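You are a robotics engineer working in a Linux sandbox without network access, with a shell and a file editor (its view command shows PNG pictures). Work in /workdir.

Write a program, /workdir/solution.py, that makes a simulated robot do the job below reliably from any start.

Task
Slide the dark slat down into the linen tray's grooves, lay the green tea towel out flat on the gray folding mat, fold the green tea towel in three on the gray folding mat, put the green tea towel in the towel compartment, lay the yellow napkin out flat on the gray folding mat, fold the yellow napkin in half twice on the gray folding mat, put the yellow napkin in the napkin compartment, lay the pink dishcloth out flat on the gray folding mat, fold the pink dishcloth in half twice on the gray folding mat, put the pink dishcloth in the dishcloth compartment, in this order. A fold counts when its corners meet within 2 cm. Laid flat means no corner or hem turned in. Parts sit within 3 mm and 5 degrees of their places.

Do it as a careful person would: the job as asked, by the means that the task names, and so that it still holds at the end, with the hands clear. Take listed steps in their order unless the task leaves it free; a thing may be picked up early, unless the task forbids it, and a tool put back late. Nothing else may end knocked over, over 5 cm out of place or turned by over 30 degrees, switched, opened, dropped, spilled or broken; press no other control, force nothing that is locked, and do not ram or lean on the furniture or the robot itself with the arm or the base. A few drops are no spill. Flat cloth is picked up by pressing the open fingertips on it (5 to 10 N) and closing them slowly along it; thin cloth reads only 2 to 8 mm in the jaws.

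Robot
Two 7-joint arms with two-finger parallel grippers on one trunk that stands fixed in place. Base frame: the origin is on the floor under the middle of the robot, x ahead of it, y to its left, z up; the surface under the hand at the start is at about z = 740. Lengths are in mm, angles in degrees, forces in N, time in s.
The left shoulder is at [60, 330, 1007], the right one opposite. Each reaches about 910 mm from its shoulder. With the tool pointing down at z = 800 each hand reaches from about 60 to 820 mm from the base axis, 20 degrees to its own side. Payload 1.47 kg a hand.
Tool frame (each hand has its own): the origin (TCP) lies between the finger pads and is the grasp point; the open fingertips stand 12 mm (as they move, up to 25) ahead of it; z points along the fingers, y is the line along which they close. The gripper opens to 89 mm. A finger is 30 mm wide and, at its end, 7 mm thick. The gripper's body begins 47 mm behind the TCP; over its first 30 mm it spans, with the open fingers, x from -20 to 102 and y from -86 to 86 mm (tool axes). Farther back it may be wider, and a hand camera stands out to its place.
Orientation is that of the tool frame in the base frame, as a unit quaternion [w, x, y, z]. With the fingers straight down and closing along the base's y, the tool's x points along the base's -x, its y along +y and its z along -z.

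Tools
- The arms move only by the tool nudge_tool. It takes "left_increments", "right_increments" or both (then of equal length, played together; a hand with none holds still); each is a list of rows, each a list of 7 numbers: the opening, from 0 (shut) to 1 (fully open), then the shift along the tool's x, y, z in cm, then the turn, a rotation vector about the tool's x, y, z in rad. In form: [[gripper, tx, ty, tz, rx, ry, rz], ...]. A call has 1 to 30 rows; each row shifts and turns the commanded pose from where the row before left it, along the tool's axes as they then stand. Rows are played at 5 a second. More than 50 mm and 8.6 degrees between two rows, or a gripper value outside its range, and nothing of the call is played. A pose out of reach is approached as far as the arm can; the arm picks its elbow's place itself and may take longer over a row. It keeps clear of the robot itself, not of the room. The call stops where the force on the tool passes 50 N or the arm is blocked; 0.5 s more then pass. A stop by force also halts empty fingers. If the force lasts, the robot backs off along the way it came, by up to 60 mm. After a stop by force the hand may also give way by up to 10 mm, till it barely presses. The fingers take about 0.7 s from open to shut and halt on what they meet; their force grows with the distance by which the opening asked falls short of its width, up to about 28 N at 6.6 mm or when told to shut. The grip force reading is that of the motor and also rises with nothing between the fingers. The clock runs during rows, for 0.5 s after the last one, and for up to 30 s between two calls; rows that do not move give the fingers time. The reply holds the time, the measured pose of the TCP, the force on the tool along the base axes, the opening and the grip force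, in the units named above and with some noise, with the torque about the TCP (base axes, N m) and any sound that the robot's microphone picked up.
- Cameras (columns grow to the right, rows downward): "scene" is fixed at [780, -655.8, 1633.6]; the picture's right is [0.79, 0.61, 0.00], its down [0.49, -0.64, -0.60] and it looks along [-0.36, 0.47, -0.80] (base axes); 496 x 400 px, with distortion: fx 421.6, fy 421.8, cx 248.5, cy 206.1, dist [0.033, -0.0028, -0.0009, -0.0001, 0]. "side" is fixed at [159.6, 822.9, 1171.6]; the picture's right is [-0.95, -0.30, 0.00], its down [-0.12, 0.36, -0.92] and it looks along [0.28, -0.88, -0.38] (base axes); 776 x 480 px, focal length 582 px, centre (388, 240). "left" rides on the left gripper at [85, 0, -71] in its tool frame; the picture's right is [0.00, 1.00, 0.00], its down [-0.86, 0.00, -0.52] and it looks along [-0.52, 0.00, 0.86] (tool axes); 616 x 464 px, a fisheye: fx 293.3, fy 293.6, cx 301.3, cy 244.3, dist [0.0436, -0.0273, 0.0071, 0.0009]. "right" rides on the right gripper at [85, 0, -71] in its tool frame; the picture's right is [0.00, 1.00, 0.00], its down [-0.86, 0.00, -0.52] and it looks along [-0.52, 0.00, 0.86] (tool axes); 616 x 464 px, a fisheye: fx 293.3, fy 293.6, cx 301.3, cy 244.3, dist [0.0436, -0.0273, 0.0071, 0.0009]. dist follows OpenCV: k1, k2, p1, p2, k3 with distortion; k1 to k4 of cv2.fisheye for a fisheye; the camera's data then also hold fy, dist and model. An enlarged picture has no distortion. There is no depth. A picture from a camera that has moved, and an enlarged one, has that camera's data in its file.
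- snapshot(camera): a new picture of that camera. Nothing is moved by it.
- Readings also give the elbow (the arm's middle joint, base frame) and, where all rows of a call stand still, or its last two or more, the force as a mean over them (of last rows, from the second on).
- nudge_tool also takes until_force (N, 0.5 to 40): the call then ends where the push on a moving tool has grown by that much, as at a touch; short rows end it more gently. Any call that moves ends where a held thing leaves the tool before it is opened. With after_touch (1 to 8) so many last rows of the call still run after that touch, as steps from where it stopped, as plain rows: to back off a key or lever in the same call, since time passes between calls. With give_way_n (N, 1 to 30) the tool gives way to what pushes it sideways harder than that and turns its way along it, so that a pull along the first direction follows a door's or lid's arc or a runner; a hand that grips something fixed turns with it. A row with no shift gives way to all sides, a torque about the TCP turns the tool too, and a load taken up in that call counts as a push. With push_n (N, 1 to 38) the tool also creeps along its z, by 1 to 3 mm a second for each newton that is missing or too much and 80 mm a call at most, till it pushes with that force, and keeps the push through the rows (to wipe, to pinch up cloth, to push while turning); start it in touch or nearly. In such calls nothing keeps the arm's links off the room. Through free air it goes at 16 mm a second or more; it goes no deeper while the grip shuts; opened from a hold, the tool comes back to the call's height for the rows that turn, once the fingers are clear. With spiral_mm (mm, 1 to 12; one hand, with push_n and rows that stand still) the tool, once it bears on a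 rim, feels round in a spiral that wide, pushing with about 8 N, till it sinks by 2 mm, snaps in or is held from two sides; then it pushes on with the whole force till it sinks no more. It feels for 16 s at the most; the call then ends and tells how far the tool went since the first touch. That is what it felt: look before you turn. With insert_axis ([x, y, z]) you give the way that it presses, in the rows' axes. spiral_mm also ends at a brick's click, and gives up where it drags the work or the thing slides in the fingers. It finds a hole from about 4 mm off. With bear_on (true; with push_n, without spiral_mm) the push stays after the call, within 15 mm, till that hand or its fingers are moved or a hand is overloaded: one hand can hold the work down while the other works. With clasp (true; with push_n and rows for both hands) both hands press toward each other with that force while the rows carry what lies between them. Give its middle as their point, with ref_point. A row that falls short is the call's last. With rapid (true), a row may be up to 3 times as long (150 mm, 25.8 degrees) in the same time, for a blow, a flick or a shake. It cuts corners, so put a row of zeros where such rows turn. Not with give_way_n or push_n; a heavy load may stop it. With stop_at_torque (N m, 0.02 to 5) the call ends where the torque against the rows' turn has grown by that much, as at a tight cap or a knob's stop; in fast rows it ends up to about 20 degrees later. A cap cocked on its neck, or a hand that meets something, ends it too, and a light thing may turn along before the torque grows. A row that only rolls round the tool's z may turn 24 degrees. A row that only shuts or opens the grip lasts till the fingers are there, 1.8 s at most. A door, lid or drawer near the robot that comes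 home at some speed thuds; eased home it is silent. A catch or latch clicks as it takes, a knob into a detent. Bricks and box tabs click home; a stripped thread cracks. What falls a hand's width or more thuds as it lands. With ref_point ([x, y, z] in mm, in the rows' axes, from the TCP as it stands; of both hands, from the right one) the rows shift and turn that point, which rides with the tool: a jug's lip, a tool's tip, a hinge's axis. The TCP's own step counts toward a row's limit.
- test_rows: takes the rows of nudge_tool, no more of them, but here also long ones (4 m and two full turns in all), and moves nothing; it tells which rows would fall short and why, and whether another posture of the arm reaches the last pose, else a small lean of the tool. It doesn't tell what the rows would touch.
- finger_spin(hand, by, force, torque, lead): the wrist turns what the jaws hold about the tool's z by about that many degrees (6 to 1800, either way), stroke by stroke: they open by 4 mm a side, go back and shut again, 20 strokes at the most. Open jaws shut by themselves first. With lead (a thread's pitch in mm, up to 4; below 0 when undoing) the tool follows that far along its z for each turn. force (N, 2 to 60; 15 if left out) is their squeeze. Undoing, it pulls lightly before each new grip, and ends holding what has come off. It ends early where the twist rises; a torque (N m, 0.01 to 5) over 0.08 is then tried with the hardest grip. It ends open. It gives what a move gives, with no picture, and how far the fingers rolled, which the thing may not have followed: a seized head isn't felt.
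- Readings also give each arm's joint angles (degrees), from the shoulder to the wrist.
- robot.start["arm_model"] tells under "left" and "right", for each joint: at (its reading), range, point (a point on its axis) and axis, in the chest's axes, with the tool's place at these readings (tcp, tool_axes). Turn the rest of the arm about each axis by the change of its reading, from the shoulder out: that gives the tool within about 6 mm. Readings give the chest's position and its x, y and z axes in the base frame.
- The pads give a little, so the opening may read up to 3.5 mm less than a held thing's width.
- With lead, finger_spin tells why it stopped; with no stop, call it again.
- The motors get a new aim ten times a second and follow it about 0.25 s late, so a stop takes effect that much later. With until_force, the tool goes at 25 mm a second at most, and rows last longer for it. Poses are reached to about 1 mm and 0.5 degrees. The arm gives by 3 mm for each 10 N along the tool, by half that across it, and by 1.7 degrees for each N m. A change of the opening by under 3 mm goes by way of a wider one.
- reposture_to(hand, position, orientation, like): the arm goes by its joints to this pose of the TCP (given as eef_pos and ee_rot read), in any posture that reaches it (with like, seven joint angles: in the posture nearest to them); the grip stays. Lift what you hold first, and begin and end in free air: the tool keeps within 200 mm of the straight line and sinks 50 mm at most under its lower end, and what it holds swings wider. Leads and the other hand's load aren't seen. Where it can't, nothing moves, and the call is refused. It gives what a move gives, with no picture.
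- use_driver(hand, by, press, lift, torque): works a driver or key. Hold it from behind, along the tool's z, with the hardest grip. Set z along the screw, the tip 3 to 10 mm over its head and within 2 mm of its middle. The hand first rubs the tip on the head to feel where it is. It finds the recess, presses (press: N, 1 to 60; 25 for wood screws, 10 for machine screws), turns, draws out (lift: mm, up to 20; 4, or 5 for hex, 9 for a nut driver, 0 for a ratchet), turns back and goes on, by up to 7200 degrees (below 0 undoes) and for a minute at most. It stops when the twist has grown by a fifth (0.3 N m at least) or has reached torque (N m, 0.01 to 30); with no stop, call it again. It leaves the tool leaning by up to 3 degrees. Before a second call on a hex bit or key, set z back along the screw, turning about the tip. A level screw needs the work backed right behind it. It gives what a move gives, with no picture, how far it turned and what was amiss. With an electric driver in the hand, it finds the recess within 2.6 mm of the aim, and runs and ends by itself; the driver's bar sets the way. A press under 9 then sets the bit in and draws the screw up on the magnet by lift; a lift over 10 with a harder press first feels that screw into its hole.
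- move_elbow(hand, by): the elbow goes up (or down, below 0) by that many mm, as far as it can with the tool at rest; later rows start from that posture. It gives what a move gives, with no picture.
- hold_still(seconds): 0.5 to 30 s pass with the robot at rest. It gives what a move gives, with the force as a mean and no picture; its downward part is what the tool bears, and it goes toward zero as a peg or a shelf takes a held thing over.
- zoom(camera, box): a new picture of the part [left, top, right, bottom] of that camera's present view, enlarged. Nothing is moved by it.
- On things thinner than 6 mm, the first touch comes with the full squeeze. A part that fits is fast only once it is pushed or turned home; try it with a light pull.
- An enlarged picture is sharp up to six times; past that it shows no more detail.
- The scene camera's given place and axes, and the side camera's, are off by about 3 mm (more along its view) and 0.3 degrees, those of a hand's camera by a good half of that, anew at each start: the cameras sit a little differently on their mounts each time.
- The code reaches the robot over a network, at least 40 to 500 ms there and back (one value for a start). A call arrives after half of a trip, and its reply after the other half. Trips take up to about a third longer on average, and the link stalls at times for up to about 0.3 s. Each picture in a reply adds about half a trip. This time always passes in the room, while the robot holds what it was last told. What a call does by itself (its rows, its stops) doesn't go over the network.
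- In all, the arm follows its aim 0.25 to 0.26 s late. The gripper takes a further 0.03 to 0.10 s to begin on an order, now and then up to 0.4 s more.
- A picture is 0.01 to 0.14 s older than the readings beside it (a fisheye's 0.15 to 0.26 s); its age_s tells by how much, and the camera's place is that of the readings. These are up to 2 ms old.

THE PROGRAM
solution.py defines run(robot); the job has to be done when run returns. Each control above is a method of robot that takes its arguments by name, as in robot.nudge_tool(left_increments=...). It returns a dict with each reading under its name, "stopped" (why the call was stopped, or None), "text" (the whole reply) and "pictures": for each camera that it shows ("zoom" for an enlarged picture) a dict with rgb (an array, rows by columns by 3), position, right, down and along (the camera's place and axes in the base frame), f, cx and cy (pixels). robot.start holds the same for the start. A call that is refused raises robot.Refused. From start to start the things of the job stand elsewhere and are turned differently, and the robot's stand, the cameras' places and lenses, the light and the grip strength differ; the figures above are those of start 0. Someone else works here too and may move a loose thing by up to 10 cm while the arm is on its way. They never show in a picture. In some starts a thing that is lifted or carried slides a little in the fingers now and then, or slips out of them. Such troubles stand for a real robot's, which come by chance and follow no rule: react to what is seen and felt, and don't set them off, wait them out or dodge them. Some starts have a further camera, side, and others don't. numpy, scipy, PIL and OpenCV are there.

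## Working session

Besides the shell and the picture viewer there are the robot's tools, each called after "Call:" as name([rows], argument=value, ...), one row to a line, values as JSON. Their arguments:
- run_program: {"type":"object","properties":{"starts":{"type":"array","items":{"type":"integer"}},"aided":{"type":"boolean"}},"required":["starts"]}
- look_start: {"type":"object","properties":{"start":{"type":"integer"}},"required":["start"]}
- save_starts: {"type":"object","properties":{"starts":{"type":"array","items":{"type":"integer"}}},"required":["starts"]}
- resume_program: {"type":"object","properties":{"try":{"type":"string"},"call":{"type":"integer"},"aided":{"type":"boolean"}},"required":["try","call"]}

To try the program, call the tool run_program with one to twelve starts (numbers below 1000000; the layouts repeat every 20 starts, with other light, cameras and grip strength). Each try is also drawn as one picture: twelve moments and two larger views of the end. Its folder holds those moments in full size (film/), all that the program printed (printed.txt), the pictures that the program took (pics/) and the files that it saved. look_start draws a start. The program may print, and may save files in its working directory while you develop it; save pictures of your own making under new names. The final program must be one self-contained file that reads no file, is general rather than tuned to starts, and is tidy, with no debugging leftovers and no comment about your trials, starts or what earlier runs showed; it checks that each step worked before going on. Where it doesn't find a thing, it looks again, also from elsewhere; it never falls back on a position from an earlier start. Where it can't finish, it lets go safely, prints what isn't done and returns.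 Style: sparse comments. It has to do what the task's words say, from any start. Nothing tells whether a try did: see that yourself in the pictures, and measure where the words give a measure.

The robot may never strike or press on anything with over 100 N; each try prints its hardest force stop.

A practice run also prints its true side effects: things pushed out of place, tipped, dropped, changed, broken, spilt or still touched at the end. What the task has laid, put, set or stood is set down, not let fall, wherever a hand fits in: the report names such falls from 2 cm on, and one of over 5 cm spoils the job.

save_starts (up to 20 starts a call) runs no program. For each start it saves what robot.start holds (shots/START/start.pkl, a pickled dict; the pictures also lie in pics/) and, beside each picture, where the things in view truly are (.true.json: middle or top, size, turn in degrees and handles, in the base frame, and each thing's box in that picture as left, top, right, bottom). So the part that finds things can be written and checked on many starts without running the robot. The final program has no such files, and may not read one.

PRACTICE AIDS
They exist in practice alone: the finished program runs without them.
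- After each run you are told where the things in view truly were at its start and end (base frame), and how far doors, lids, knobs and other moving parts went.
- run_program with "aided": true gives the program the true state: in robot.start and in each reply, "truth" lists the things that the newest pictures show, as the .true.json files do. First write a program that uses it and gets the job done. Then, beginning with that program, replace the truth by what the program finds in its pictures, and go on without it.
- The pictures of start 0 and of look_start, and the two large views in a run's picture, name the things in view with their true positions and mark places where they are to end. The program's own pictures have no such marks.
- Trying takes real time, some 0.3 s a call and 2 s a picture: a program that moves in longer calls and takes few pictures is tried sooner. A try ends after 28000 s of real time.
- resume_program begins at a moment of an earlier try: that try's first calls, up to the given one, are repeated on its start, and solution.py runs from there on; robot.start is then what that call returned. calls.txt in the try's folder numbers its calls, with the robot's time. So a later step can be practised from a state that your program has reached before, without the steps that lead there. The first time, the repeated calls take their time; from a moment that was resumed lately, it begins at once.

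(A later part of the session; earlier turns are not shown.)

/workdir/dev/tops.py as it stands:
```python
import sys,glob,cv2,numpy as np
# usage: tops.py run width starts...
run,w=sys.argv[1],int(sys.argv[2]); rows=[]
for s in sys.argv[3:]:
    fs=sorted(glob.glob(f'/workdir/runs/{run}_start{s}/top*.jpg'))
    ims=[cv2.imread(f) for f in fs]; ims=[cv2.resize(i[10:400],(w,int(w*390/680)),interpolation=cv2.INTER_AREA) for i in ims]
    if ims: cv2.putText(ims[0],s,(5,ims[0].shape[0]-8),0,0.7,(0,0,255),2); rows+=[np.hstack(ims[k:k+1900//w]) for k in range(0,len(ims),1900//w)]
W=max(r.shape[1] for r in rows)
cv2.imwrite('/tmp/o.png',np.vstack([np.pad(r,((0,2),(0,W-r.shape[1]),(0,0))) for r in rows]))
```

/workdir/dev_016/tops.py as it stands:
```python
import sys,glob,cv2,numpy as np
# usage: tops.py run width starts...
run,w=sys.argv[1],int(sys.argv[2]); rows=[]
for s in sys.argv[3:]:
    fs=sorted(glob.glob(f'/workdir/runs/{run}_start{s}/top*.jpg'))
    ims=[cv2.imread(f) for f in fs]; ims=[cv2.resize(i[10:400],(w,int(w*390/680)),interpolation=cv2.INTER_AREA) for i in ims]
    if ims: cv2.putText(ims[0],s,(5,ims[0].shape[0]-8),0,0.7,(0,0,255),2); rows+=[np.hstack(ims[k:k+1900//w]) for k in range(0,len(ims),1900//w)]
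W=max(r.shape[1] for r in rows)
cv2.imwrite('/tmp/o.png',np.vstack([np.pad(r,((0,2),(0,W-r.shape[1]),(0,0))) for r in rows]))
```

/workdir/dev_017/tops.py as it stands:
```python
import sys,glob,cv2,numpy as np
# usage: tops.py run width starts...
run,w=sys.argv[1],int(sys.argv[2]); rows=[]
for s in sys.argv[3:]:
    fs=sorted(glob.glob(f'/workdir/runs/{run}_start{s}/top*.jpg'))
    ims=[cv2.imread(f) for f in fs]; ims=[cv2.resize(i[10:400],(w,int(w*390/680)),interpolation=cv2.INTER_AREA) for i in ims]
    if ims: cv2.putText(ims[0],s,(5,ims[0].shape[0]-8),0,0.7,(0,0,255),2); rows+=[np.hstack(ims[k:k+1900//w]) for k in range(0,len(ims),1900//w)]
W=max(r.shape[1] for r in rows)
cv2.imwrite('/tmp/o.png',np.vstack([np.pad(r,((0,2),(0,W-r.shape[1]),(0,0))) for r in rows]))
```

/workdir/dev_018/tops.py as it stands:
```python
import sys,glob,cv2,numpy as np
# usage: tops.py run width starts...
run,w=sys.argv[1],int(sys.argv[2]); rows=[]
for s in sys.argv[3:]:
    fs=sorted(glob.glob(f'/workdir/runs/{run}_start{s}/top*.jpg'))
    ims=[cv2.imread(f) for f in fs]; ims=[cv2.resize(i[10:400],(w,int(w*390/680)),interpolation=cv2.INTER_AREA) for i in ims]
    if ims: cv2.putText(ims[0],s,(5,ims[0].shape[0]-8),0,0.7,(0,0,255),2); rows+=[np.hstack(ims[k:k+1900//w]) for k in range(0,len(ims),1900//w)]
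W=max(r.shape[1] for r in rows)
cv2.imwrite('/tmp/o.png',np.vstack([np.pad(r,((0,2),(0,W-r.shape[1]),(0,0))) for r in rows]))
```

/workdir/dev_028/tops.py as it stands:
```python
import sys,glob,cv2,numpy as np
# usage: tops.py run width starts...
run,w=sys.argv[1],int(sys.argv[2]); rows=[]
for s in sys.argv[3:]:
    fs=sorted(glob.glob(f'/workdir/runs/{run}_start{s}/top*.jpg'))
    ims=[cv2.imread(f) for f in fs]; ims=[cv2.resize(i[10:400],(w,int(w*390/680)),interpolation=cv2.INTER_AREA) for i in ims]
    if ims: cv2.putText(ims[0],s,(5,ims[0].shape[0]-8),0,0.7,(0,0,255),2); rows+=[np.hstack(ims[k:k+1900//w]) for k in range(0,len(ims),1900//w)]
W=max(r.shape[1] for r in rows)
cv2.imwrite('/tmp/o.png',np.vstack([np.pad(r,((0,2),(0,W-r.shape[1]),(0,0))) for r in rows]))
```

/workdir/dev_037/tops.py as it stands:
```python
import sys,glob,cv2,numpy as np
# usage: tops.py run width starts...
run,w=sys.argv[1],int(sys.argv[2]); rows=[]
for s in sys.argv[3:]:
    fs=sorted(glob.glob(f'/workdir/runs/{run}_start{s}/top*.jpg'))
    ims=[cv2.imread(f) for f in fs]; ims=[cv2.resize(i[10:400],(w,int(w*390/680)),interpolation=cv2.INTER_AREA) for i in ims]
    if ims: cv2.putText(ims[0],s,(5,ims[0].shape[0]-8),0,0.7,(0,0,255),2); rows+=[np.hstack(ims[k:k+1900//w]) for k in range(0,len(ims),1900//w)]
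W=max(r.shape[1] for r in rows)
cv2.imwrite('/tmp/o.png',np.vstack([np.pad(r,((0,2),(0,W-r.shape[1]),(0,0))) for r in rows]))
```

View /tmp/o.png

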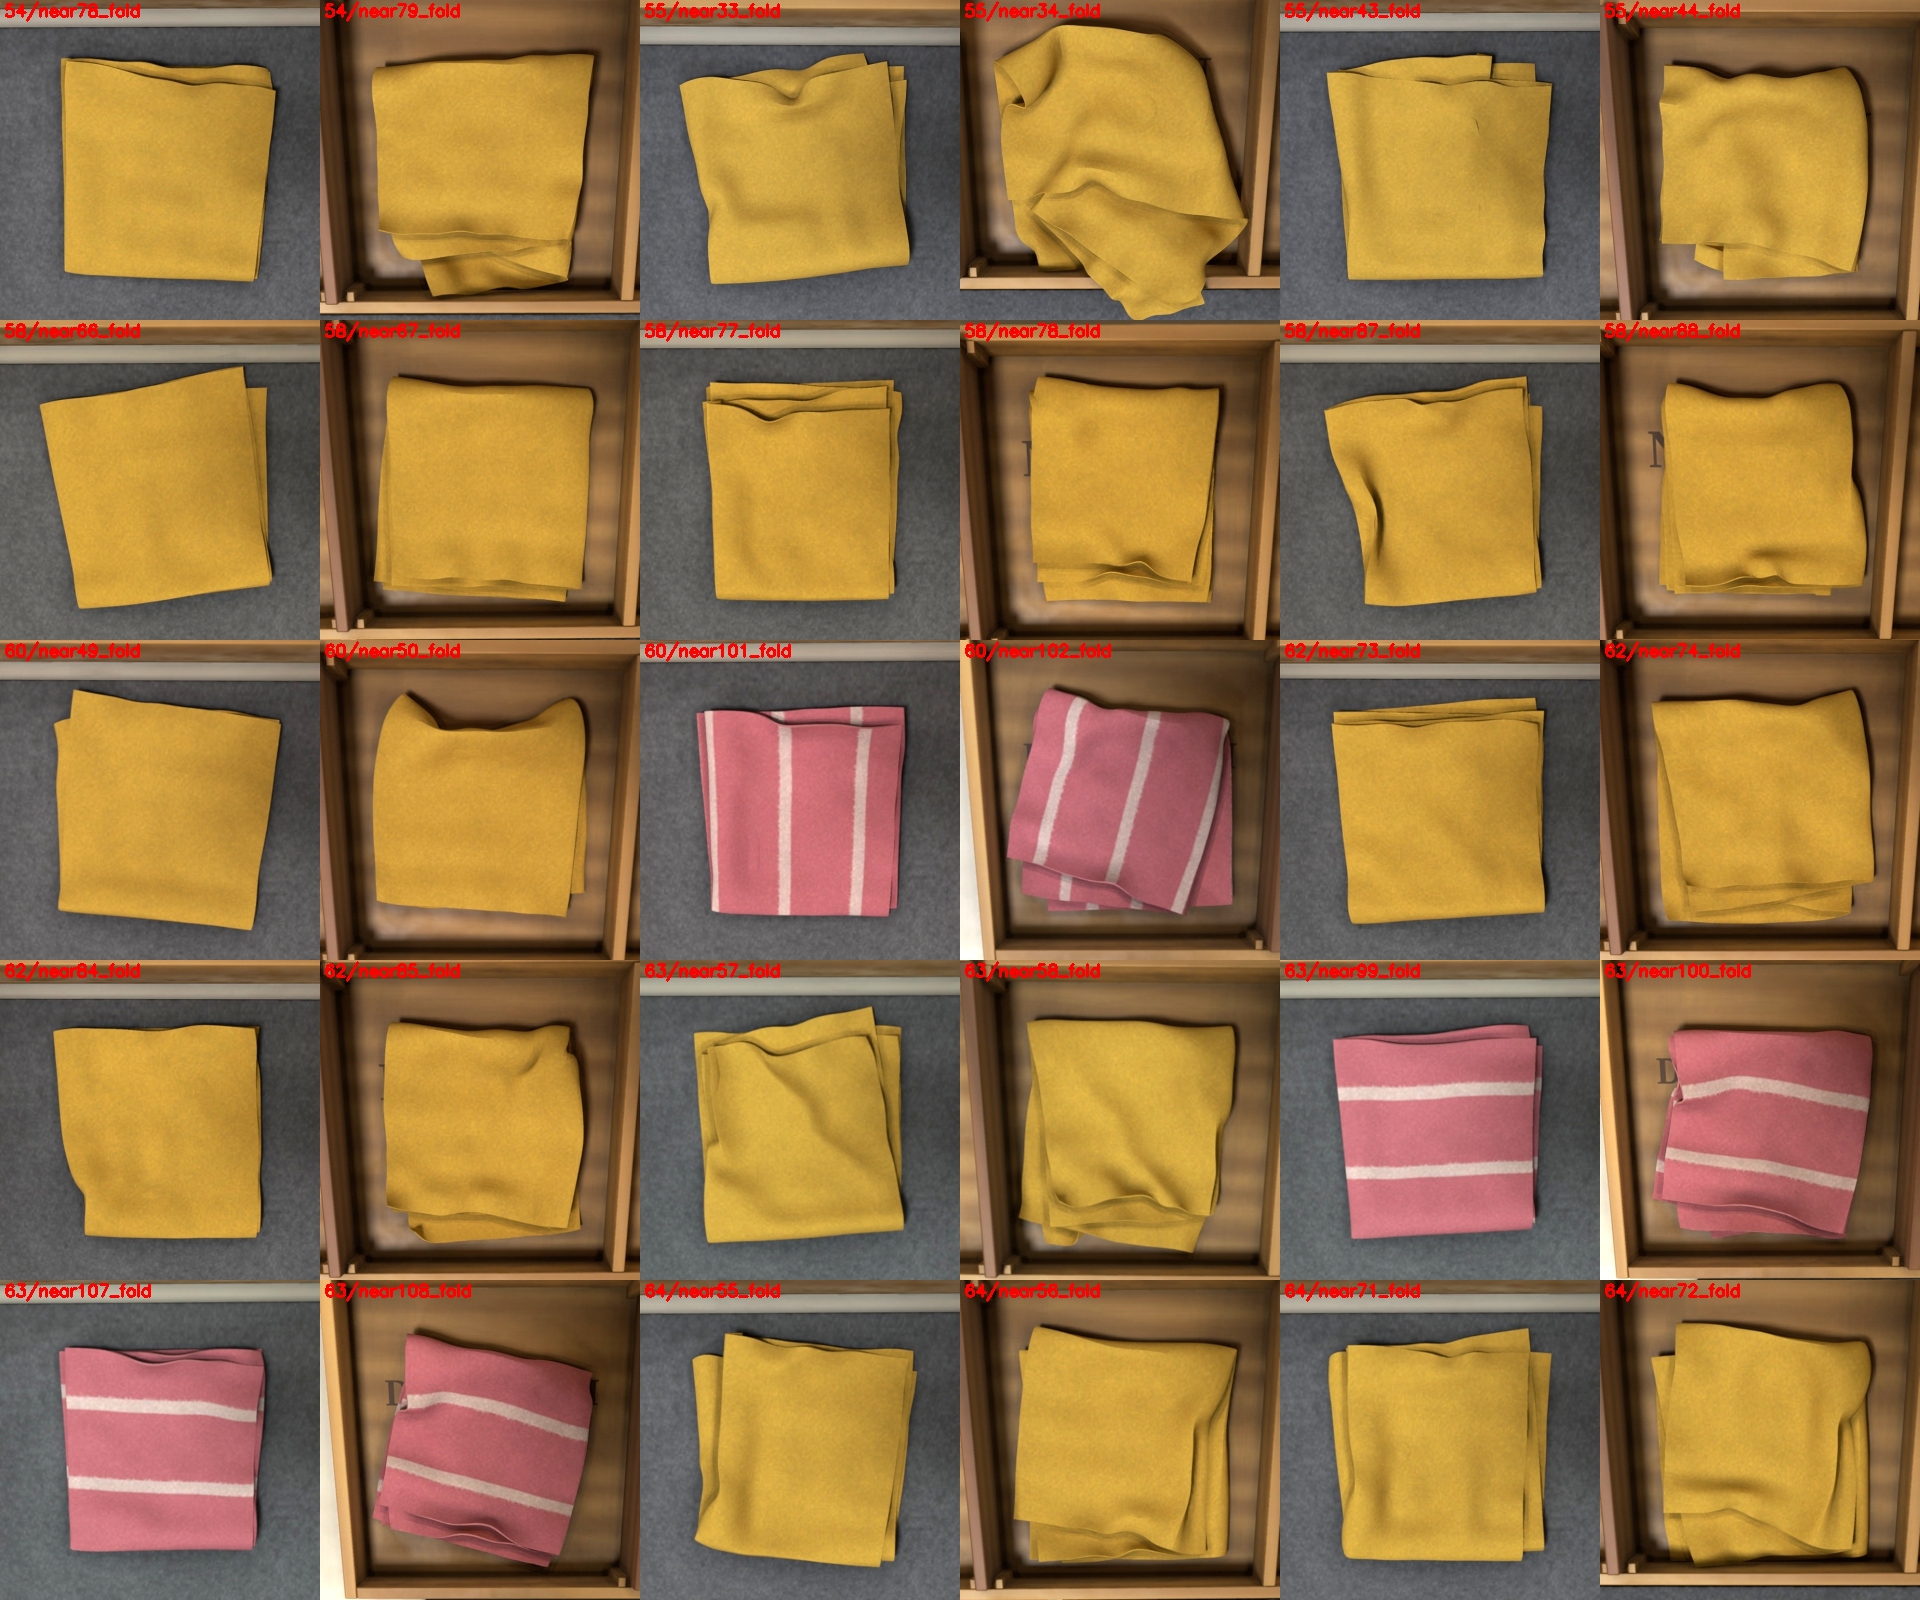

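```bash
cd /workdir; cat dev/p1_rig.py dev/p3_hold.py dev/p4_bench.py
```

```text
import itertools
import math
from typing import NamedTuple

import cv2
import numpy as np
from scipy import ndimage, optimize
from scipy.spatial.transform import Rotation

HANDS = ("left", "right")
SIDE = {"left": 1, "right": -1}
OTHER = {"left": "right", "right": "left"}
SHOULDER = {"left": np.array([60.0, 330.0, 1007.0]), "right": np.array([60.0, -330.0, 1007.0])}
FULL_OPEN = 89.0
TIP = 24.3  # shut fingertips ahead of the TCP
TABLE_Z = 740.0
MAT_Z = 743.0
TRAY_FLOOR = 746.0
RIM_Z = 782.0
MAT_SIZE = (290.0, 500.0, 3.0)
TRAY_SIZE = (192.0, 714.0, 42.0)
SLAT_SIZE = (174.0, 8.0, 50.0)
WALL = 8.0
CLOTHS = {"green": (416.0, 270.0), "yellow": (260.0, 260.0), "pink": (256.0, 256.0)}


def unit(v):
    v = np.asarray(v, float)
    return v / (np.linalg.norm(v) + 1e-12)


def heading(degrees):
    return np.array([math.cos(math.radians(degrees)), math.sin(math.radians(degrees))])


def bearing(v):
    return math.degrees(math.atan2(v[1], v[0]))


def perp(v):
    return np.array([-v[1], v[0]])


def dist(a, b):
    return float(np.linalg.norm(np.subtract(a, b)))


def wrap(degrees, period=360.0):
    return (degrees + period / 2) % period - period / 2


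def tip_lead(width):
    """How much farther the fingertips stand out at this opening than when shut."""
    return math.sqrt(55.0 ** 2 - (width / 2 - 9.0) ** 2) - 54.26


class Pose(NamedTuple):
    """Place of the shut fingertips, turn about the vertical, lean of the fingers, opening."""
    x: float
    y: float
    z: float
    yaw: float
    lx: float = 0.0
    ly: float = 0.0
    w: float = 0.0

    @property
    def xy(self):
        return np.array([self.x, self.y])

    @property
    def lean(self):
        return np.array([self.lx, self.ly])

    def but(self, xy=None, lean=None, up=0.0, **fields):
        if xy is not None:
            fields.update(x=xy[0], y=xy[1])
        if lean is not None:
            fields.update(lx=lean[0], ly=lean[1])
        fields["z"] = fields.get("z", self.z) + up
        return self._replace(**fields)

    def frame(self):
        c, s = heading(self.yaw)
        axes = cv2.Rodrigues(np.radians([self.ly, -self.lx, 0.0]))[0] @ [[-c, -s, 0], [-s, c, 0], [0, 0, -1]]
        return np.array(self[:3]) - TIP * axes[:, 2], axes


def pose_of(tcp, axes, width, near_yaw):
    z = axes[:, 2]
    lean = unit(z[:2]) * math.degrees(math.acos(np.clip(-z[2], -1, 1)))
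    upright = Rotation.from_rotvec([-lean[1], lean[0], 0.0], degrees=True).as_matrix() @ axes
    yaw = near_yaw + wrap(bearing(-upright[:, 0]) - near_yaw)
    return Pose(*(tcp + TIP * z), yaw, *lean, width)


def stretch_of(hand, pose):
    """Distance from the shoulder to the wrist at this pose."""
    tcp, axes = pose.frame()
    z = axes[:, 2]
    flange = tcp - 247.0 * z - SHOULDER[hand]
    along = flange @ z
    return math.hypot(along, np.linalg.norm(flange - along * z) - 76.0)


def reaching(hand, pose, axis=None):
    """The pose, leaning (only along axis, if given) so that the arm is neither overstretched nor doubled up."""
    away = unit(pose.xy - SHOULDER[hand][:2])
    if axis is not None:
        away = axis * np.sign(axis @ away)
    for _ in range(24):
        stretch = stretch_of(hand, pose)
        if stretch > 632:
            pose = pose.but(lean=pose.lean + 2 * away)
        elif stretch < 238 and pose.lean @ away > -23:
            pose = pose.but(lean=pose.lean - 2 * away)
        else:
            break
    return pose


def wrist_turn(hand, xy, yaw):
    """Roughly how far the last joint is from its middle, with the fingers pointing down."""
    return yaw - SIDE[hand] * 180.0 - bearing(np.subtract(xy, SHOULDER[hand][:2]))


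class Setback(Exception):
    """A step went wrong in a way that a new look and a new try may mend."""


class Rig:
    """Moves the hands through waypoints and keeps their commanded poses."""

    def __init__(self, robot):
        self.robot = robot
        self.last = robot.start
        self.aim = {}
        for h in HANDS:
            yaw = SIDE[h] * self.last[h + "_joint angles"][6] - wrist_turn(h, self.last[h + "_eef_pos"][:2], 0.0)
            self.aim[h] = Pose(0, 0, 0, yaw, w=self.width(h))
            self.aim[h] = self.measured(h)

    def width(self, hand):
        return self.last[hand + "_width"]

    def force(self, hand):
        return np.array(self.last.get(hand + "_mean force", self.last[hand + "_force"]), float)

    def measured(self, hand):
        w, x, y, z = self.last[hand + "_ee_rot"]
        return pose_of(np.array(self.last[hand + "_eef_pos"], float),
                       Rotation.from_quat([x, y, z, w]).as_matrix(), self.aim[hand].w, self.aim[hand].yaw)

    def plan(self, paths, step, turn, least):
        """Cuts the waypoints into poses, one a row, in step for both hands."""
        chain = {h: [self.aim[h]] for h in paths}
        for i in range(max(map(len, paths.values()))):
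            ends = {h: (np.array(chain[h][-1], float), np.array(p[min(i, len(p) - 1)], float))
                    for h, p in paths.items()}
            pace = step[i] if isinstance(step, (list, tuple)) else step
            count = least
            for a, b in ends.values():
                swing = abs(b[3] - a[3]) + dist(a[4:6], b[4:6])
                shift = dist(a[:3], b[:3]) + TIP * math.radians(dist(a[4:6], b[4:6]))
                count = max(count, math.ceil(shift / pace), math.ceil(swing / turn))
            for h, (a, b) in ends.items():
                chain[h] += [Pose(*(a + (b - a) * k / count)) for k in range(1, count + 1)]
        return chain

    @staticmethod
    def rows(chain):
        frames = [p.frame() for p in chain]
        return [[float(np.clip(p.w / FULL_OPEN, 0, 1)), *(r0.T @ (p1 - p0) / 10).tolist(),
                 *Rotation.from_matrix(r0.T @ r1).as_rotvec().tolist()]
                for p, (p0, r0), (p1, r1) in zip(chain[1:], frames, frames[1:])]

    def move(self, paths, step=45.0, turn=8.0, least=1, rest=0, **options):
        """Plays waypoints (a pose or a list for each hand); gives the reason if it ended early."""
        paths = {h: [reaching(h, q) for q in ([p] if isinstance(p, Pose) else p)] for h, p in paths.items()}
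        chain = {h: c + c[-1:] * rest for h, c in self.plan(paths, step, turn, least).items()}
        for first in range(0, len(next(iter(chain.values()))) - 1, 30):
            part = {h: c[first:first + 31] for h, c in chain.items()}
            self.last = self.robot.nudge_tool(**{h + "_increments": self.rows(c) for h, c in part.items()}, **options)
            why = self.last["stopped"]
            self.aim.update({h: c[-1] for h, c in part.items()})
            if not why and self.astray(part):
                self.trace(part, "astray")  # DEV
                self.last = self.robot.hold_still(seconds=0.6)
                if self.astray(part):
                    self.trace(part, "astray")  # DEV
                    self.aim.update({h: self.measured(h) for h in part if np.linalg.norm(self.force(h)) < 6})
                    return "a hand could not get to its place"
            self.trace(part, why)  # DEV
            if why:
                for h, c in part.items():
                    self.aim[h] = self.on_path(h, c) if "row's line" in why else self.measured(h)
                return why
        return None

    def on_path(self, hand, chain):
        steps = np.linspace(np.array(chain[:-1], float), np.array(chain[1:], float), 30).reshape(-1, 7)
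        return Pose(*steps[np.argmin(np.linalg.norm(steps[:, :3] - self.measured(hand)[:3], axis=1))])

    def astray(self, hands):
        return any(dist(self.measured(h)[:3], self.aim[h][:3]) > 14
                   or abs(self.measured(h).yaw - self.aim[h].yaw) > 6 for h in hands)

    def tidy_arm(self, hand):
        """Brings an elbow that has swung far round back to the top."""
        if abs(self.last[hand + "_joint angles"][2]) < 42:
            return
        p = self.aim[hand]
        tcp, axes = p.frame()
        x, y, z, w = Rotation.from_matrix(axes).as_quat()
        like = [-SIDE[hand] * bearing(p.xy - SHOULDER[hand][:2]), -20, 0, 130, 0, 70,
                SIDE[hand] * wrist_turn(hand, p.xy, p.yaw)]
        try:
            self.last = self.robot.reposture_to(hand=hand, position=tcp.tolist(), orientation=[w, x, y, z], like=like)
        except self.robot.Refused as e:
            log("REFUSED", e)  # DEV
            return
        self.trace({hand: [p]}, "reposture")  # DEV
        if self.astray([hand]):
            self.aim[hand] = self.measured(hand)

    def go(self, paths, **how):
        why = self.move(paths, **how)
        if why:
            raise Setback(why)

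    def reach(self, hand, pose, step):
        """An exact move through free air: what the arm falls short is made up."""
        for _ in range(3):
            self.go({hand: pose}, step=step, rest=1)
            self.aim[hand] = pose.but(**dict(zip("xyz", self.measured(hand))))
            if dist(self.aim[hand][:3], pose[:3]) < 0.9:
                break

    def travel(self, paths, rest=0):
        """A quick move of empty hands through free air."""
        self.go(paths, step=70.0, turn=20.0, rest=rest, rapid=True)
        for h in paths if rest else ():
            aim, seen = np.array(self.aim[h]), np.array(self.measured(h))
            if dist(aim[:3], seen[:3]) > 2.5 or dist(aim[3:6], seen[3:6]) > 0.7:
                self.aim[h] = Pose(*(aim + 0.8 * (seen - aim)))

    def snapshot(self, camera):
        return self.robot.snapshot(camera=camera)["pictures"][camera]

    def trace(self, part, why):  # DEV
        r = self.last  # DEV
        out = []  # DEV
        for h, c in part.items():  # DEV
            m = self.measured(h)  # DEV
            out.append("%s %s err %s F %s w %.1f q %s" % (h[0], np.round(c[-1]).astype(int).tolist(), np.round(np.subtract(m[:4], c[-1][:4]), 1).tolist(), self.force(h).round(1).tolist(), self.width(h), np.round(r[h + "_joint angles"]).astype(int).tolist()))  # DEV
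        log("  %.1f n%d" % (r["time_s"], len(c) - 1), " | ".join(out), (why or "") and "STOP " + why + " // " + " / ".join(l for l in r["text"].split("\n") if not l.startswith(("left_", "right_", "chest", "time"))))  # DEV


def log(*a):  # DEV
    LOG.write(" ".join(str(x) for x in a) + "\n"); LOG.flush()  # DEV
LOG = open("log.txt", "w")  # DEV


# Balls that enclose a hand: tool x, tool y, height above the fingertips, radius.
BULK = np.array([[0, 0, 85, 45], [0, 25, 105, 40], [0, -25, 105, 40], [0, 0, 150, 45],
                 [85, 0, 95, 22], [0, 0, 200, 52], [0, 0, 265, 55]], float)


def clearance(poses):
    left, right = (tcp + (BULK[:, :3] * [1, 1, -1] + [0, 0, TIP]) @ axes.T
                   for tcp, axes in (p.frame() for p in poses.values()))
    return (np.linalg.norm(left[:, None] - right, axis=2) - BULK[:, 3:] - BULK[:, 3]).min()


def sag(pose):
    """How much lower than their middle the leaning fingertips reach."""
    ridge = heading(pose.yaw)
    return np.abs(np.sin(np.radians([pose.lean @ ridge, pose.lean @ perp(ridge)]))) @ [15.0, pose.w / 2]


def track(*stages):
    return {h: [stage[h] for stage in stages] for h in stages[0]}


def crossed(places):
    """Whether the nearer hand is so far on the other's side that the arms would meet."""
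    return len(places) == 2 and any(
        SIDE[h] * p[1] < -190 and p[0] < places[OTHER[h]][0] + 40 and SIDE[h] * (p[1] - places[OTHER[h]][1]) < 130
        for h, p in places.items())


class Hold:
    """One or two pinches on a line of a cloth; `way` is the bearing from the cloth's body toward that line.

    The fingers close across the line, or else along the given bearings, which run roughly along it."""

    def __init__(self, spots, way, along=None):
        self.spots, self.hands, self.offset = spots, list(spots), 90 if along else 0
        self.centre = np.mean(list(spots.values()), axis=0)
        self.gap, self.line, self.base = 0.0, way + 90, {}
        if len(spots) == 2:
            self.gap = dist(*spots.values())
            self.line = 90 + wrap(bearing(spots["left"] - spots["right"]) - 90)
        self.flip = math.copysign(90, wrap(way - self.line))
        self.way = self.line + self.flip
        self.twist = {h: float(np.clip(wrap(along[h] - self.line, 180), -45, 45)) if along else 0.0 for h in spots}

    @classmethod
    def pairs(cls, spots, way, along=None):
        """Both ways to share two spots between the hands."""
        return [cls({h: spots[i] for h, i in zip(HANDS, order)}, way,
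                    along and {h: along[i] for h, i in zip(HANDS, order)}) for order in ((0, 1), (1, 0))]

    def line_for(self, way):
        near = 90 if self.gap else self.line
        return near + wrap(way - self.flip - near)

    def places(self, centre, line, gap=None):
        half = heading(line) * (self.gap if gap is None else gap) / 2
        return {h: centre + SIDE[h] * half for h in self.hands}

    def suit(self, goals, level=True):
        """Turns the hands so that the wrists can follow to the goals (centre, way); gives the strain of that."""
        stages = [(self.spots, self.line)]
        stages += [(self.places(centre, self.line_for(way)), self.line_for(way)) for centre, way in goals]
        if self.gap and any(abs(line - 90) > 110 or crossed(places) for places, line in stages):
            return math.inf
        turns = [[(max(abs(wrist_turn(h, places[h], line + base)) for places, line in stages), base)
                  for base in range(self.offset - 720, 721, 180)] for h in self.hands]
        best = math.inf, None
        for choice in itertools.product(*(sorted(t)[:2] for t in turns)):
            self.base = {h: base for h, (_, base) in zip(self.hands, choice)}
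            turn, poses = max(choice)[0], self.grips(44, level=level)
            if poses and turn < 160:
                strain = max(turn - 100, 0) ** 2 / 20 + turn / 20
                strain += sum(np.linalg.norm(p.lean) * (3 if 0 < self.gap < 120 else 0.5)
                              + 4 * max(230 - stretch_of(h, p), 0) for h, p in poses.items())
                best = min(best, (strain, self.base), key=lambda option: option[0])
        self.base = best[1]
        reach = max(dist(xy, SHOULDER[h][:2]) for places, _ in stages for h, xy in places.items())
        return best[0] + 0.3 * max(reach - 700, 0) + 0.1 * abs(stages[-1][1] - self.line)

    def steer(self, start, end, way):
        """For one hand: of the turn toward that way, keeps as much as the wrist can make from start to end."""
        hand = self.hands[0]
        first, last = (wrist_turn(hand, xy, self.line_for(way) + self.base[hand]) for xy in (start, end))
        turn, room = (first + last) / 2, 145 - abs(last - first) / 2
        self.base[hand] += float(np.clip(wrap(turn), -room, room)) - turn

    def inward(self, hand, pose):
        """The direction along the held line from this hand toward the other."""
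        return -SIDE[hand] * heading(pose.yaw - self.base[hand])

    def apart(self, poses, level, least=0):
        """Leans the hands away from each other till they are clear; None if that is not enough."""
        for tilt in range(least, 27, 2):
            out = {}
            for h, p in poses.items():
                out[h] = reaching(h, p.but(lean=p.lean + self.inward(h, p) * tilt), heading(p.yaw) if level else None)
            if not self.gap or clearance(out) > 14:
                return out
        return None

    def grips(self, opening, lean=0.0, level=True):
        for share in (1.0, 0.6, 0.3, 0.0):
            poses = {h: Pose(*xy, MAT_Z, self.line + share * self.twist[h] + self.base[h],
                             *(-lean * heading(self.way)), opening) for h, xy in self.spots.items()}
            if share and any(abs(wrist_turn(h, p.xy, p.yaw)) > 140 for h, p in poses.items()):
                continue
            poses = self.apart(poses, level)
            if poses:
                return poses
        return None

    def poses(self, centre, z, way, gap=None, lean=(0.0, 0.0), level=False):
        line = self.line_for(way)
        places = self.places(centre, line, gap)
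        forearm = round(np.clip((185 - self.gap) / 8, 0, 5) * abs(heading(line)[0])) if self.gap else 0
        poses = self.apart({h: Pose(*xy, z, line + self.base[h], *lean) for h, xy in places.items()}, level, forearm)
        if not poses:
            raise Setback("the hands would meet")
        return poses


def easiest(holds, goals, level=True):
    """The hold that strains the arms least on the way to the goals."""
    strains = [hold.suit(goals, level) for hold in holds]
    if min(strains) == math.inf:
        raise Setback("the hands cannot reach round the cloth")
    return holds[int(np.argmin(strains))]


def rectangle(points, foot, size):
    """A level block over a patch of points, with its long side along its y and its x away from the robot."""
    centre, sides, angle = cv2.minAreaRect(points.astype(np.float32))
    return Box.level(centre, foot, wrap(angle + 90 * (sides[0] > sides[1]), 180), size)


class Bench:
    """What the hand cameras have shown of the mat, the tray and the loose things."""
    GROOVE, DIVIDER = 169.0, -15.0  # along the tray from its middle, toward the end with the slat

    def __init__(self, rig):
        self.rig, self.white = rig, {}
        self.mat = self.tray = None
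        self.slat_end, self.napkin_inner = 1, True
        self.plans = []

    def view(self, hand):
        picture = self.rig.snapshot(hand)
        if hand not in self.white:
            self.white[hand] = white_of(picture)
        return picture, clear_part(picture, self.rig.aim[hand].w), self.white[hand]

    @staticmethod
    def above(hand, xy, z=1040.0):
        """The pose that puts the hand's camera over a place."""
        return reaching(hand, Pose(xy[0] - 70, xy[1], z, SIDE[hand] * 180, 12, 0, FULL_OPEN))

    def parked(self, hand, out=0.0):
        return Pose(400, SIDE[hand] * (330 + out) - 40, 980, SIDE[hand] * 180, w=self.rig.aim[hand].w)

    def withdraw(self):
        """Opens the hands and takes them up, apart and to their sides, one at a time."""
        rig = self.rig
        rig.move({h: p.but(w=max(p.w, 40), up=3) for h, p in rig.aim.items()}, rest=1)
        for h in sorted(HANDS, key=lambda h: -rig.aim[h].x):
            p, gap = rig.aim[h], rig.aim[h].xy - rig.aim[OTHER[h]].xy
            p = p.but(z=max(p.z, 850))
            rig.move({h: [p, p.but(xy=p.xy + unit(gap) * np.clip(280 - np.linalg.norm(gap), 0, 70), z=max(p.z, 900))]})
        for h in sorted(HANDS, key=lambda h: SIDE[h] * rig.aim[h].y + rig.aim[h].x / 2):
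            rig.move({h: self.parked(h)})

    def overview(self, attempt=0):
        """Looks at the whole bench with both hands, from other places at each attempt."""
        x, y = ((590, 190), (520, 300), (640, 150))[attempt % 3]
        self.rig.travel({h: self.above(h, (x, SIDE[h] * y - 70)) for h in HANDS}, rest=1)
        views = [self.view(h) for h in HANDS]
        for h in HANDS:
            self.rig.tidy_arm(h)
        self.plans = [Plan(view, (550, -50), (620, 1200), 762, 2.0) for view in views]
        return views

    def survey(self):
        for attempt in range(3):
            views = self.overview(attempt)
            self.tray, self.mat = self.locate("tray", TRAY_SIZE), self.locate("mat", MAT_SIZE)
            if self.tray and self.mat:
                break
        else:
            raise Setback("the tray or the mat is not in sight")
        nearest = lambda at: min(views, key=lambda view: dist(view[0]["position"], at))
        ends = {end: self.tray.at(y=end * self.GROOVE) for end in (1, -1)}
        self.slat_end = max(ends, key=lambda end: self.ribs(nearest(ends[end]), self.tray, end)[1])
        inner, outer = (self.lettering(nearest(box.centre), box) for box in self.compartments()[1:])
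        self.napkin_inner = inner > outer
        log("SURVEY", self.tray.xy.round(1), round(self.tray.yaw, 1), self.mat.xy.round(1), round(self.mat.yaw, 1), self.slat_end, round(inner, 1), round(outer, 1))  # DEV

    def locate(self, name, size):
        patches = [patch for plan in self.plans for patch in plan.patches(name, 0.15 * size[0] * size[1])[:1]]
        for points in [np.vstack(patches), *patches] if patches else ():
            box, match = rectangle(points, TABLE_Z, size).fitted(self.plans, name, (8, 8, 0, 0, 0, 2), 3)
            if match > 0.8:
                return box
        return None

    def recheck_tray(self, view):
        """Follows the tray if the view shows that it was moved."""
        plan = Plan(view, self.tray.centre, (420, 940), 762, 2.0)
        tray, match = self.tray.fitted([plan], "tray", (8, 8, 0, 0, 0, 1))
        log("TRAY", (tray.xy - self.tray.xy).round(1), round(tray.yaw, 1), round(match, 2))  # DEV
        if match > 0.85 and np.abs(tray.corners() - self.tray.corners()).max() > 9:
            self.tray = tray

    def ribs(self, view, tray, end):
        """How far along the tray the groove in its far wall is, by the bright tops of its ribs, and how clearly."""
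        wall = TRAY_SIZE[0] / 2 - WALL
        plan = Plan(view, tray.at(wall, end * self.GROOVE), (80, 80), RIM_Z, 0.5)
        along = end * self.GROOVE + np.arange(-28, 28.1, 0.25)
        offset = np.abs(np.arange(-15, 15.1, 0.25))
        tops, sides = np.abs(offset - 8.3) < 1.9, (offset < 4.2) | (offset > 12.4)
        best = 0.0, end * self.GROOVE
        for inset in np.arange(0.5, 6, 0.5):
            strip = [[tray.at(wall - inset - k, y)[:2] for y in along] for k in (-1.5, 0, 1.5)]
            profile = np.log(plan.sample(plan.light, strip).mean(0) + 4)
            answer = np.convolve(profile, tops / tops.sum() - sides / sides.sum(), "valid")
            best = max(best, (answer.max(), along[60 + answer.argmax()]))
        return best[::-1]

    @staticmethod
    def lettering(view, box):
        """The height of the label in a compartment; the shorter word has the taller letters."""
        plan = Plan(view, box.centre, (240, 240), TRAY_FLOOR)
        cells = [[box.at(x, y)[:2] for y in range(-55, 56)] for x in range(-55, 56)]
        strokes = np.abs(np.diff(np.log(plan.sample(plan.light, cells) + 4), axis=1)).mean(1)
        strokes = np.maximum(strokes - np.median(strokes), 0)
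        return strokes[strokes > 0.25 * strokes.max()].sum() / (strokes.max() + 1e-9)

    def compartments(self):
        """The long compartment, then the small ones from the inner to the outer."""
        end = TRAY_SIZE[1] / 2 - WALL / 2
        walls = self.slat_end * np.array([-end, self.DIVIDER, self.GROOVE, end])
        return [Box.level(self.tray.at(y=(a + b) / 2)[:2], TRAY_FLOOR, self.tray.yaw,
                          (TRAY_SIZE[0] - 2 * WALL, abs(b - a) - WALL, RIM_Z - TRAY_FLOOR))
                for a, b in zip(walls, walls[1:])]

    def compartment(self, name):
        return self.compartments()[0 if name == "green" else 1 if (name == "yellow") == self.napkin_inner else 2]

    def floor(self, xy):
        if self.tray.covers(xy, -WALL):
            return TRAY_FLOOR
        return MAT_Z if self.mat.covers(xy, 10) else TABLE_Z

    def in_wall(self, pose):
        """Whether the fingers at this pose would stand in a wall of the tray."""
        tcp, axes = pose.frame()
        points = tcp + np.array([(x, side * (pose.w / 2 + 8 + 0.45 * back), TIP - back) for x in (-15, 0, 15)
                                 for side in np.linspace(-1, 1, 13) for back in (0, 18, 36)]) @ axes.T
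        inside = np.any([box.covers(points[:, :2], -3) for box in self.compartments()], axis=0)
        return bool((self.tray.covers(points[:, :2], 3) & ~inside & (points[:, 2] < RIM_Z + 2)).any())

    def overlap(self, pose):
        """How far the lowered fingers of a hand that is outside the tray reach over its near wall."""
        x, y = self.tray.local(pose.xy)
        if abs(y) > TRAY_SIZE[1] / 2 + 25 or self.tray.covers(pose.xy, -WALL):
            return -1.0
        ridge = np.abs(heading(pose.yaw - self.tray.yaw))
        behind = -40 * np.tan(np.radians(pose.lean)) @ heading(self.tray.yaw)
        return x + max(behind, 0) + ridge @ [15, pose.w / 2 + 25] + TRAY_SIZE[0] / 2 + 5

    def off_tray(self, poses):
        return {h: p.but(xy=p.xy - heading(self.tray.yaw) * max(self.overlap(p), 0)) for h, p in poses.items()}
```

```bash
cd /workdir/runs; f=""; for a in 54:14,19,28,33,41,49,55,59,68,76 55:16,24,41,66 60:34,45,54,56,63,95 62:12,34,66 63:21,31,48,55 64:53,60,81,90,69; do s=${a%%:*}; for k in $(echo ${a##*:} | tr , ' '); do f="$f 045_start$s/near${k}_fold.jpg"; done; done; python3 ../dev/mont2.py 8 250 $f; cp /tmp/o.png /tmp/a.png; python3 ../dev/tops.py 045 190 59
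```

```text
(no output)
```

View /tmp/a.png

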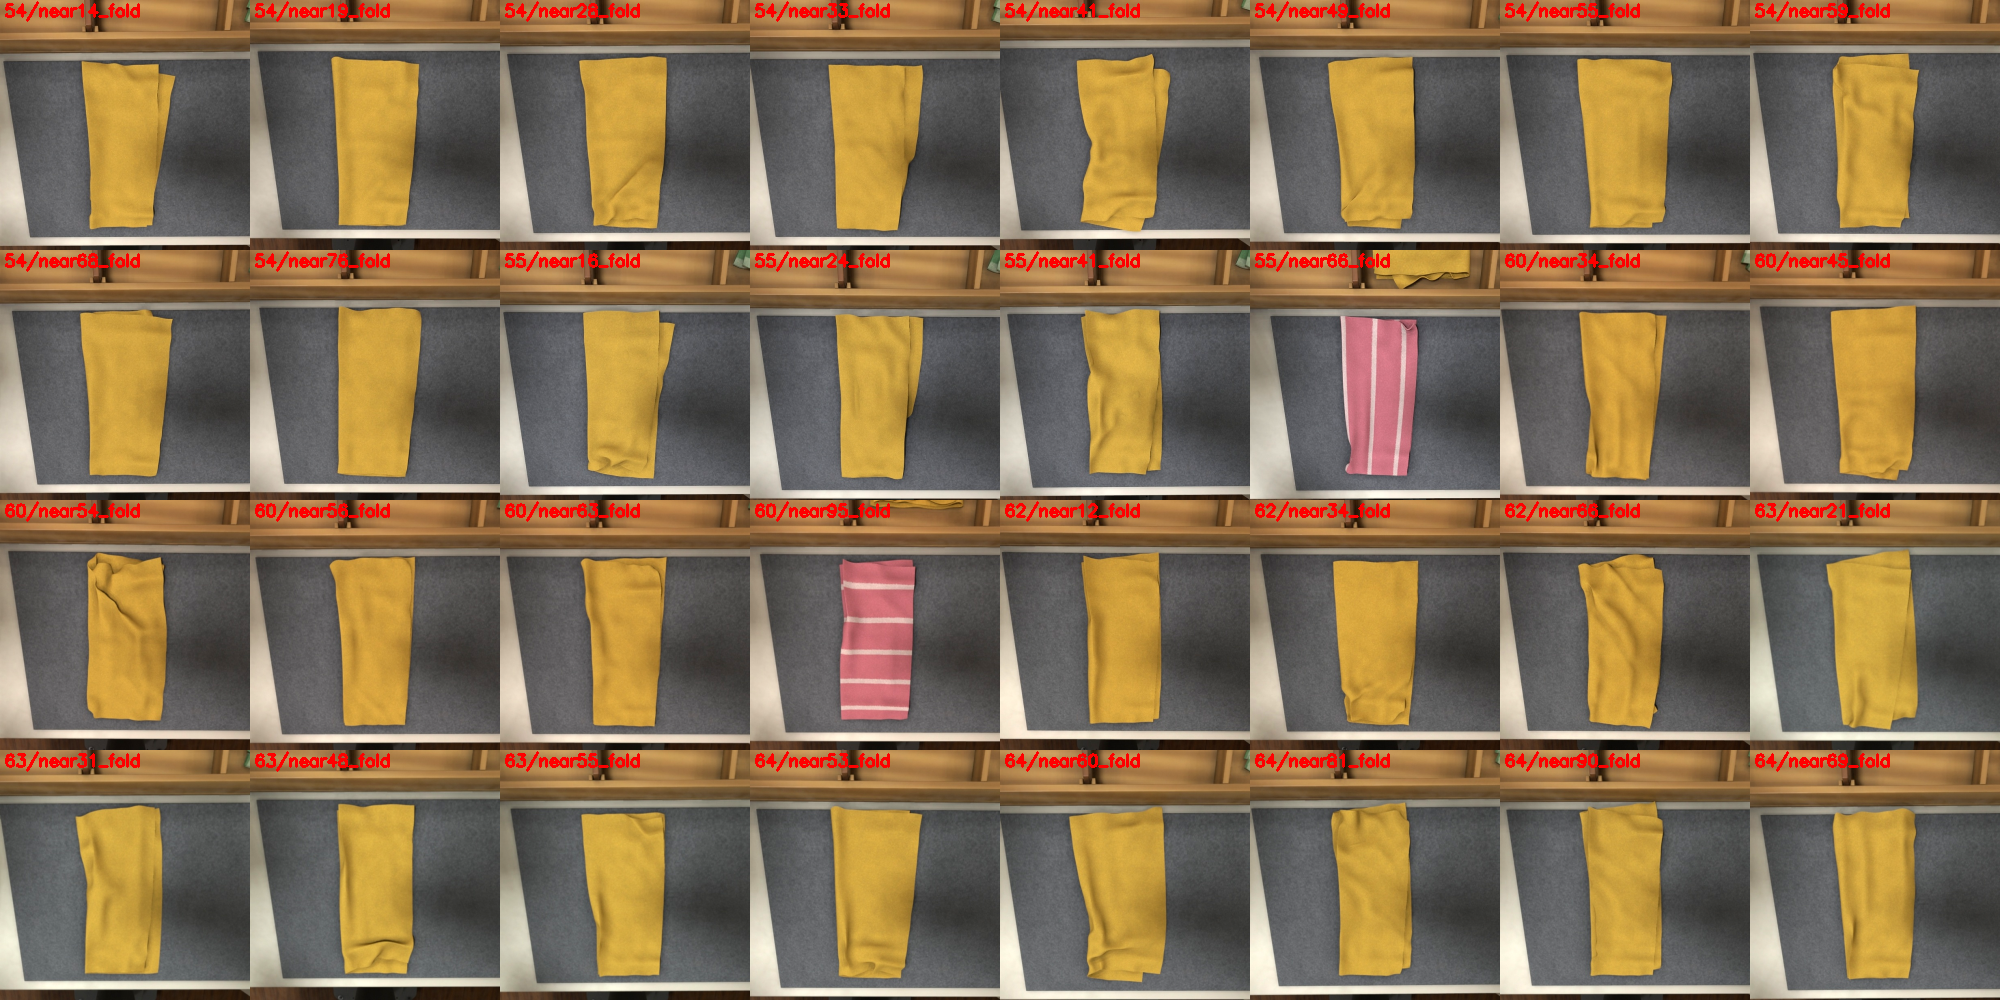

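View /tmp/o.png

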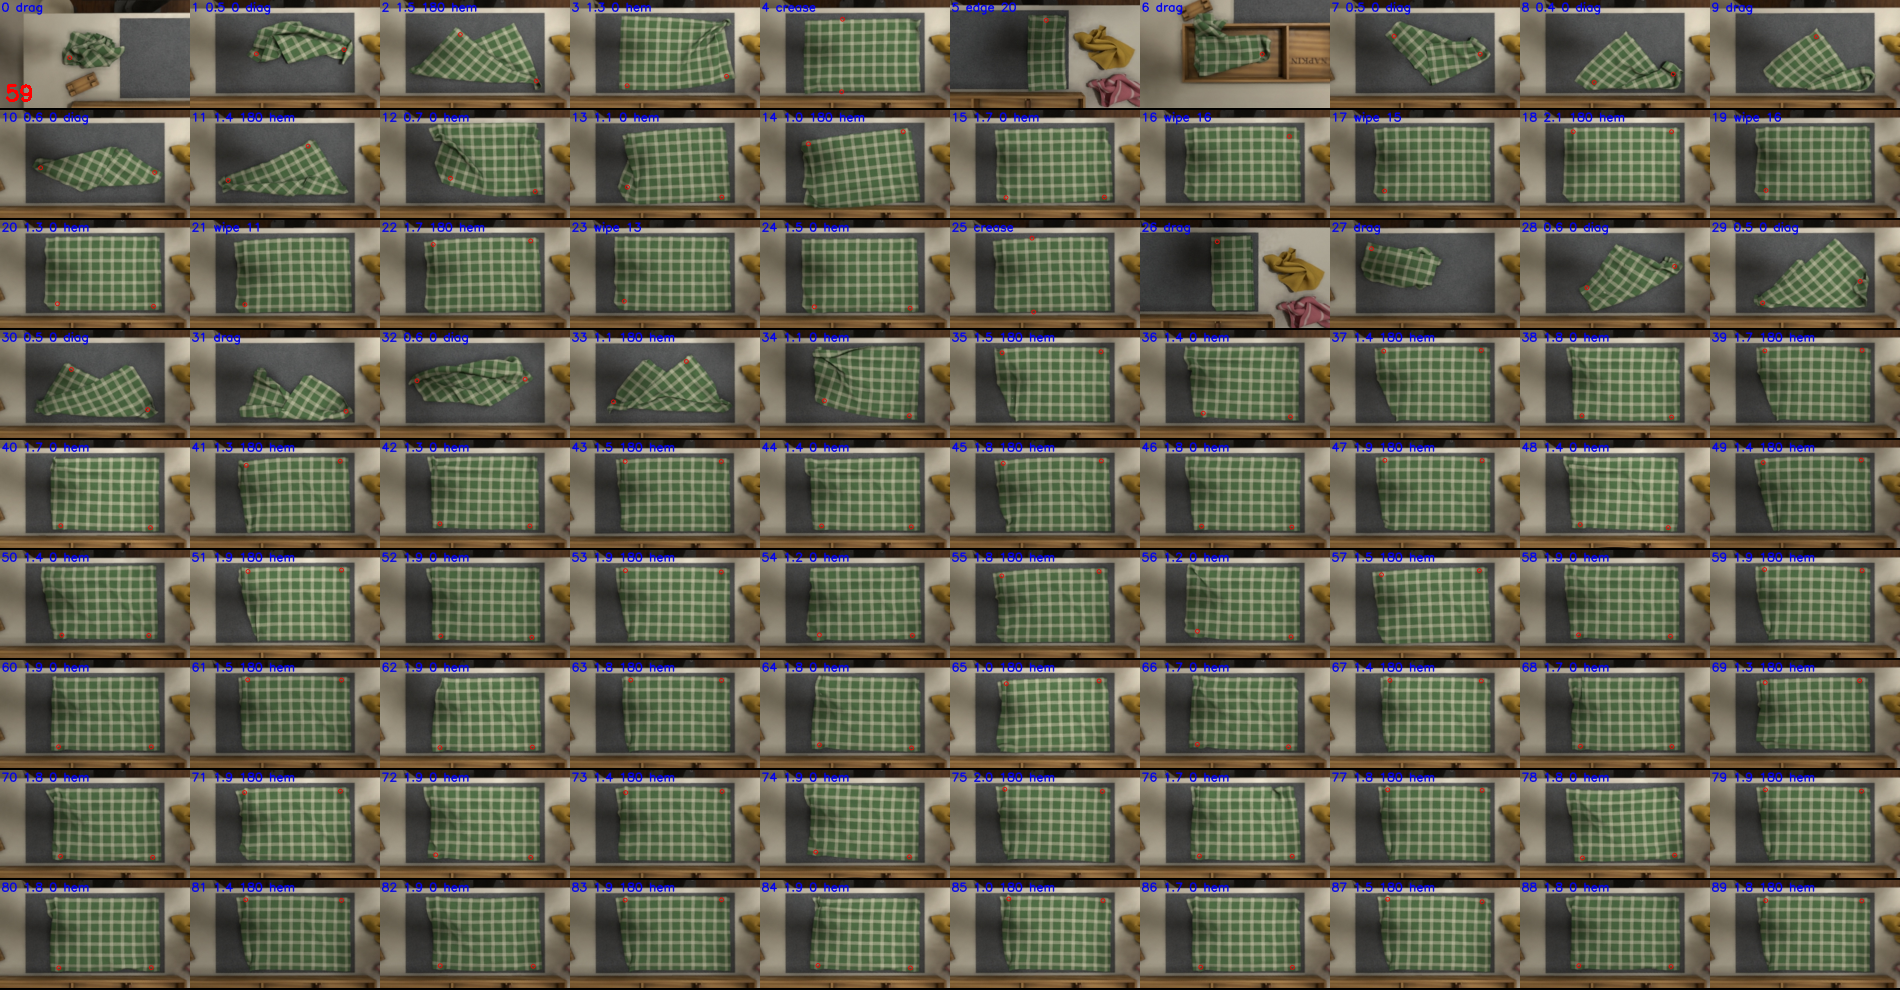

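```bash
cd /workdir/runs; H=0.62 python3 ../dev/mont2.py 3 660 045_start59/top{34,35,36,41,48,66,71,78,89}.jpg; cp /tmp/o.png /tmp/a.png; python3 ../dev/tops.py 045 158 56 61
```

```text
(no output)
```

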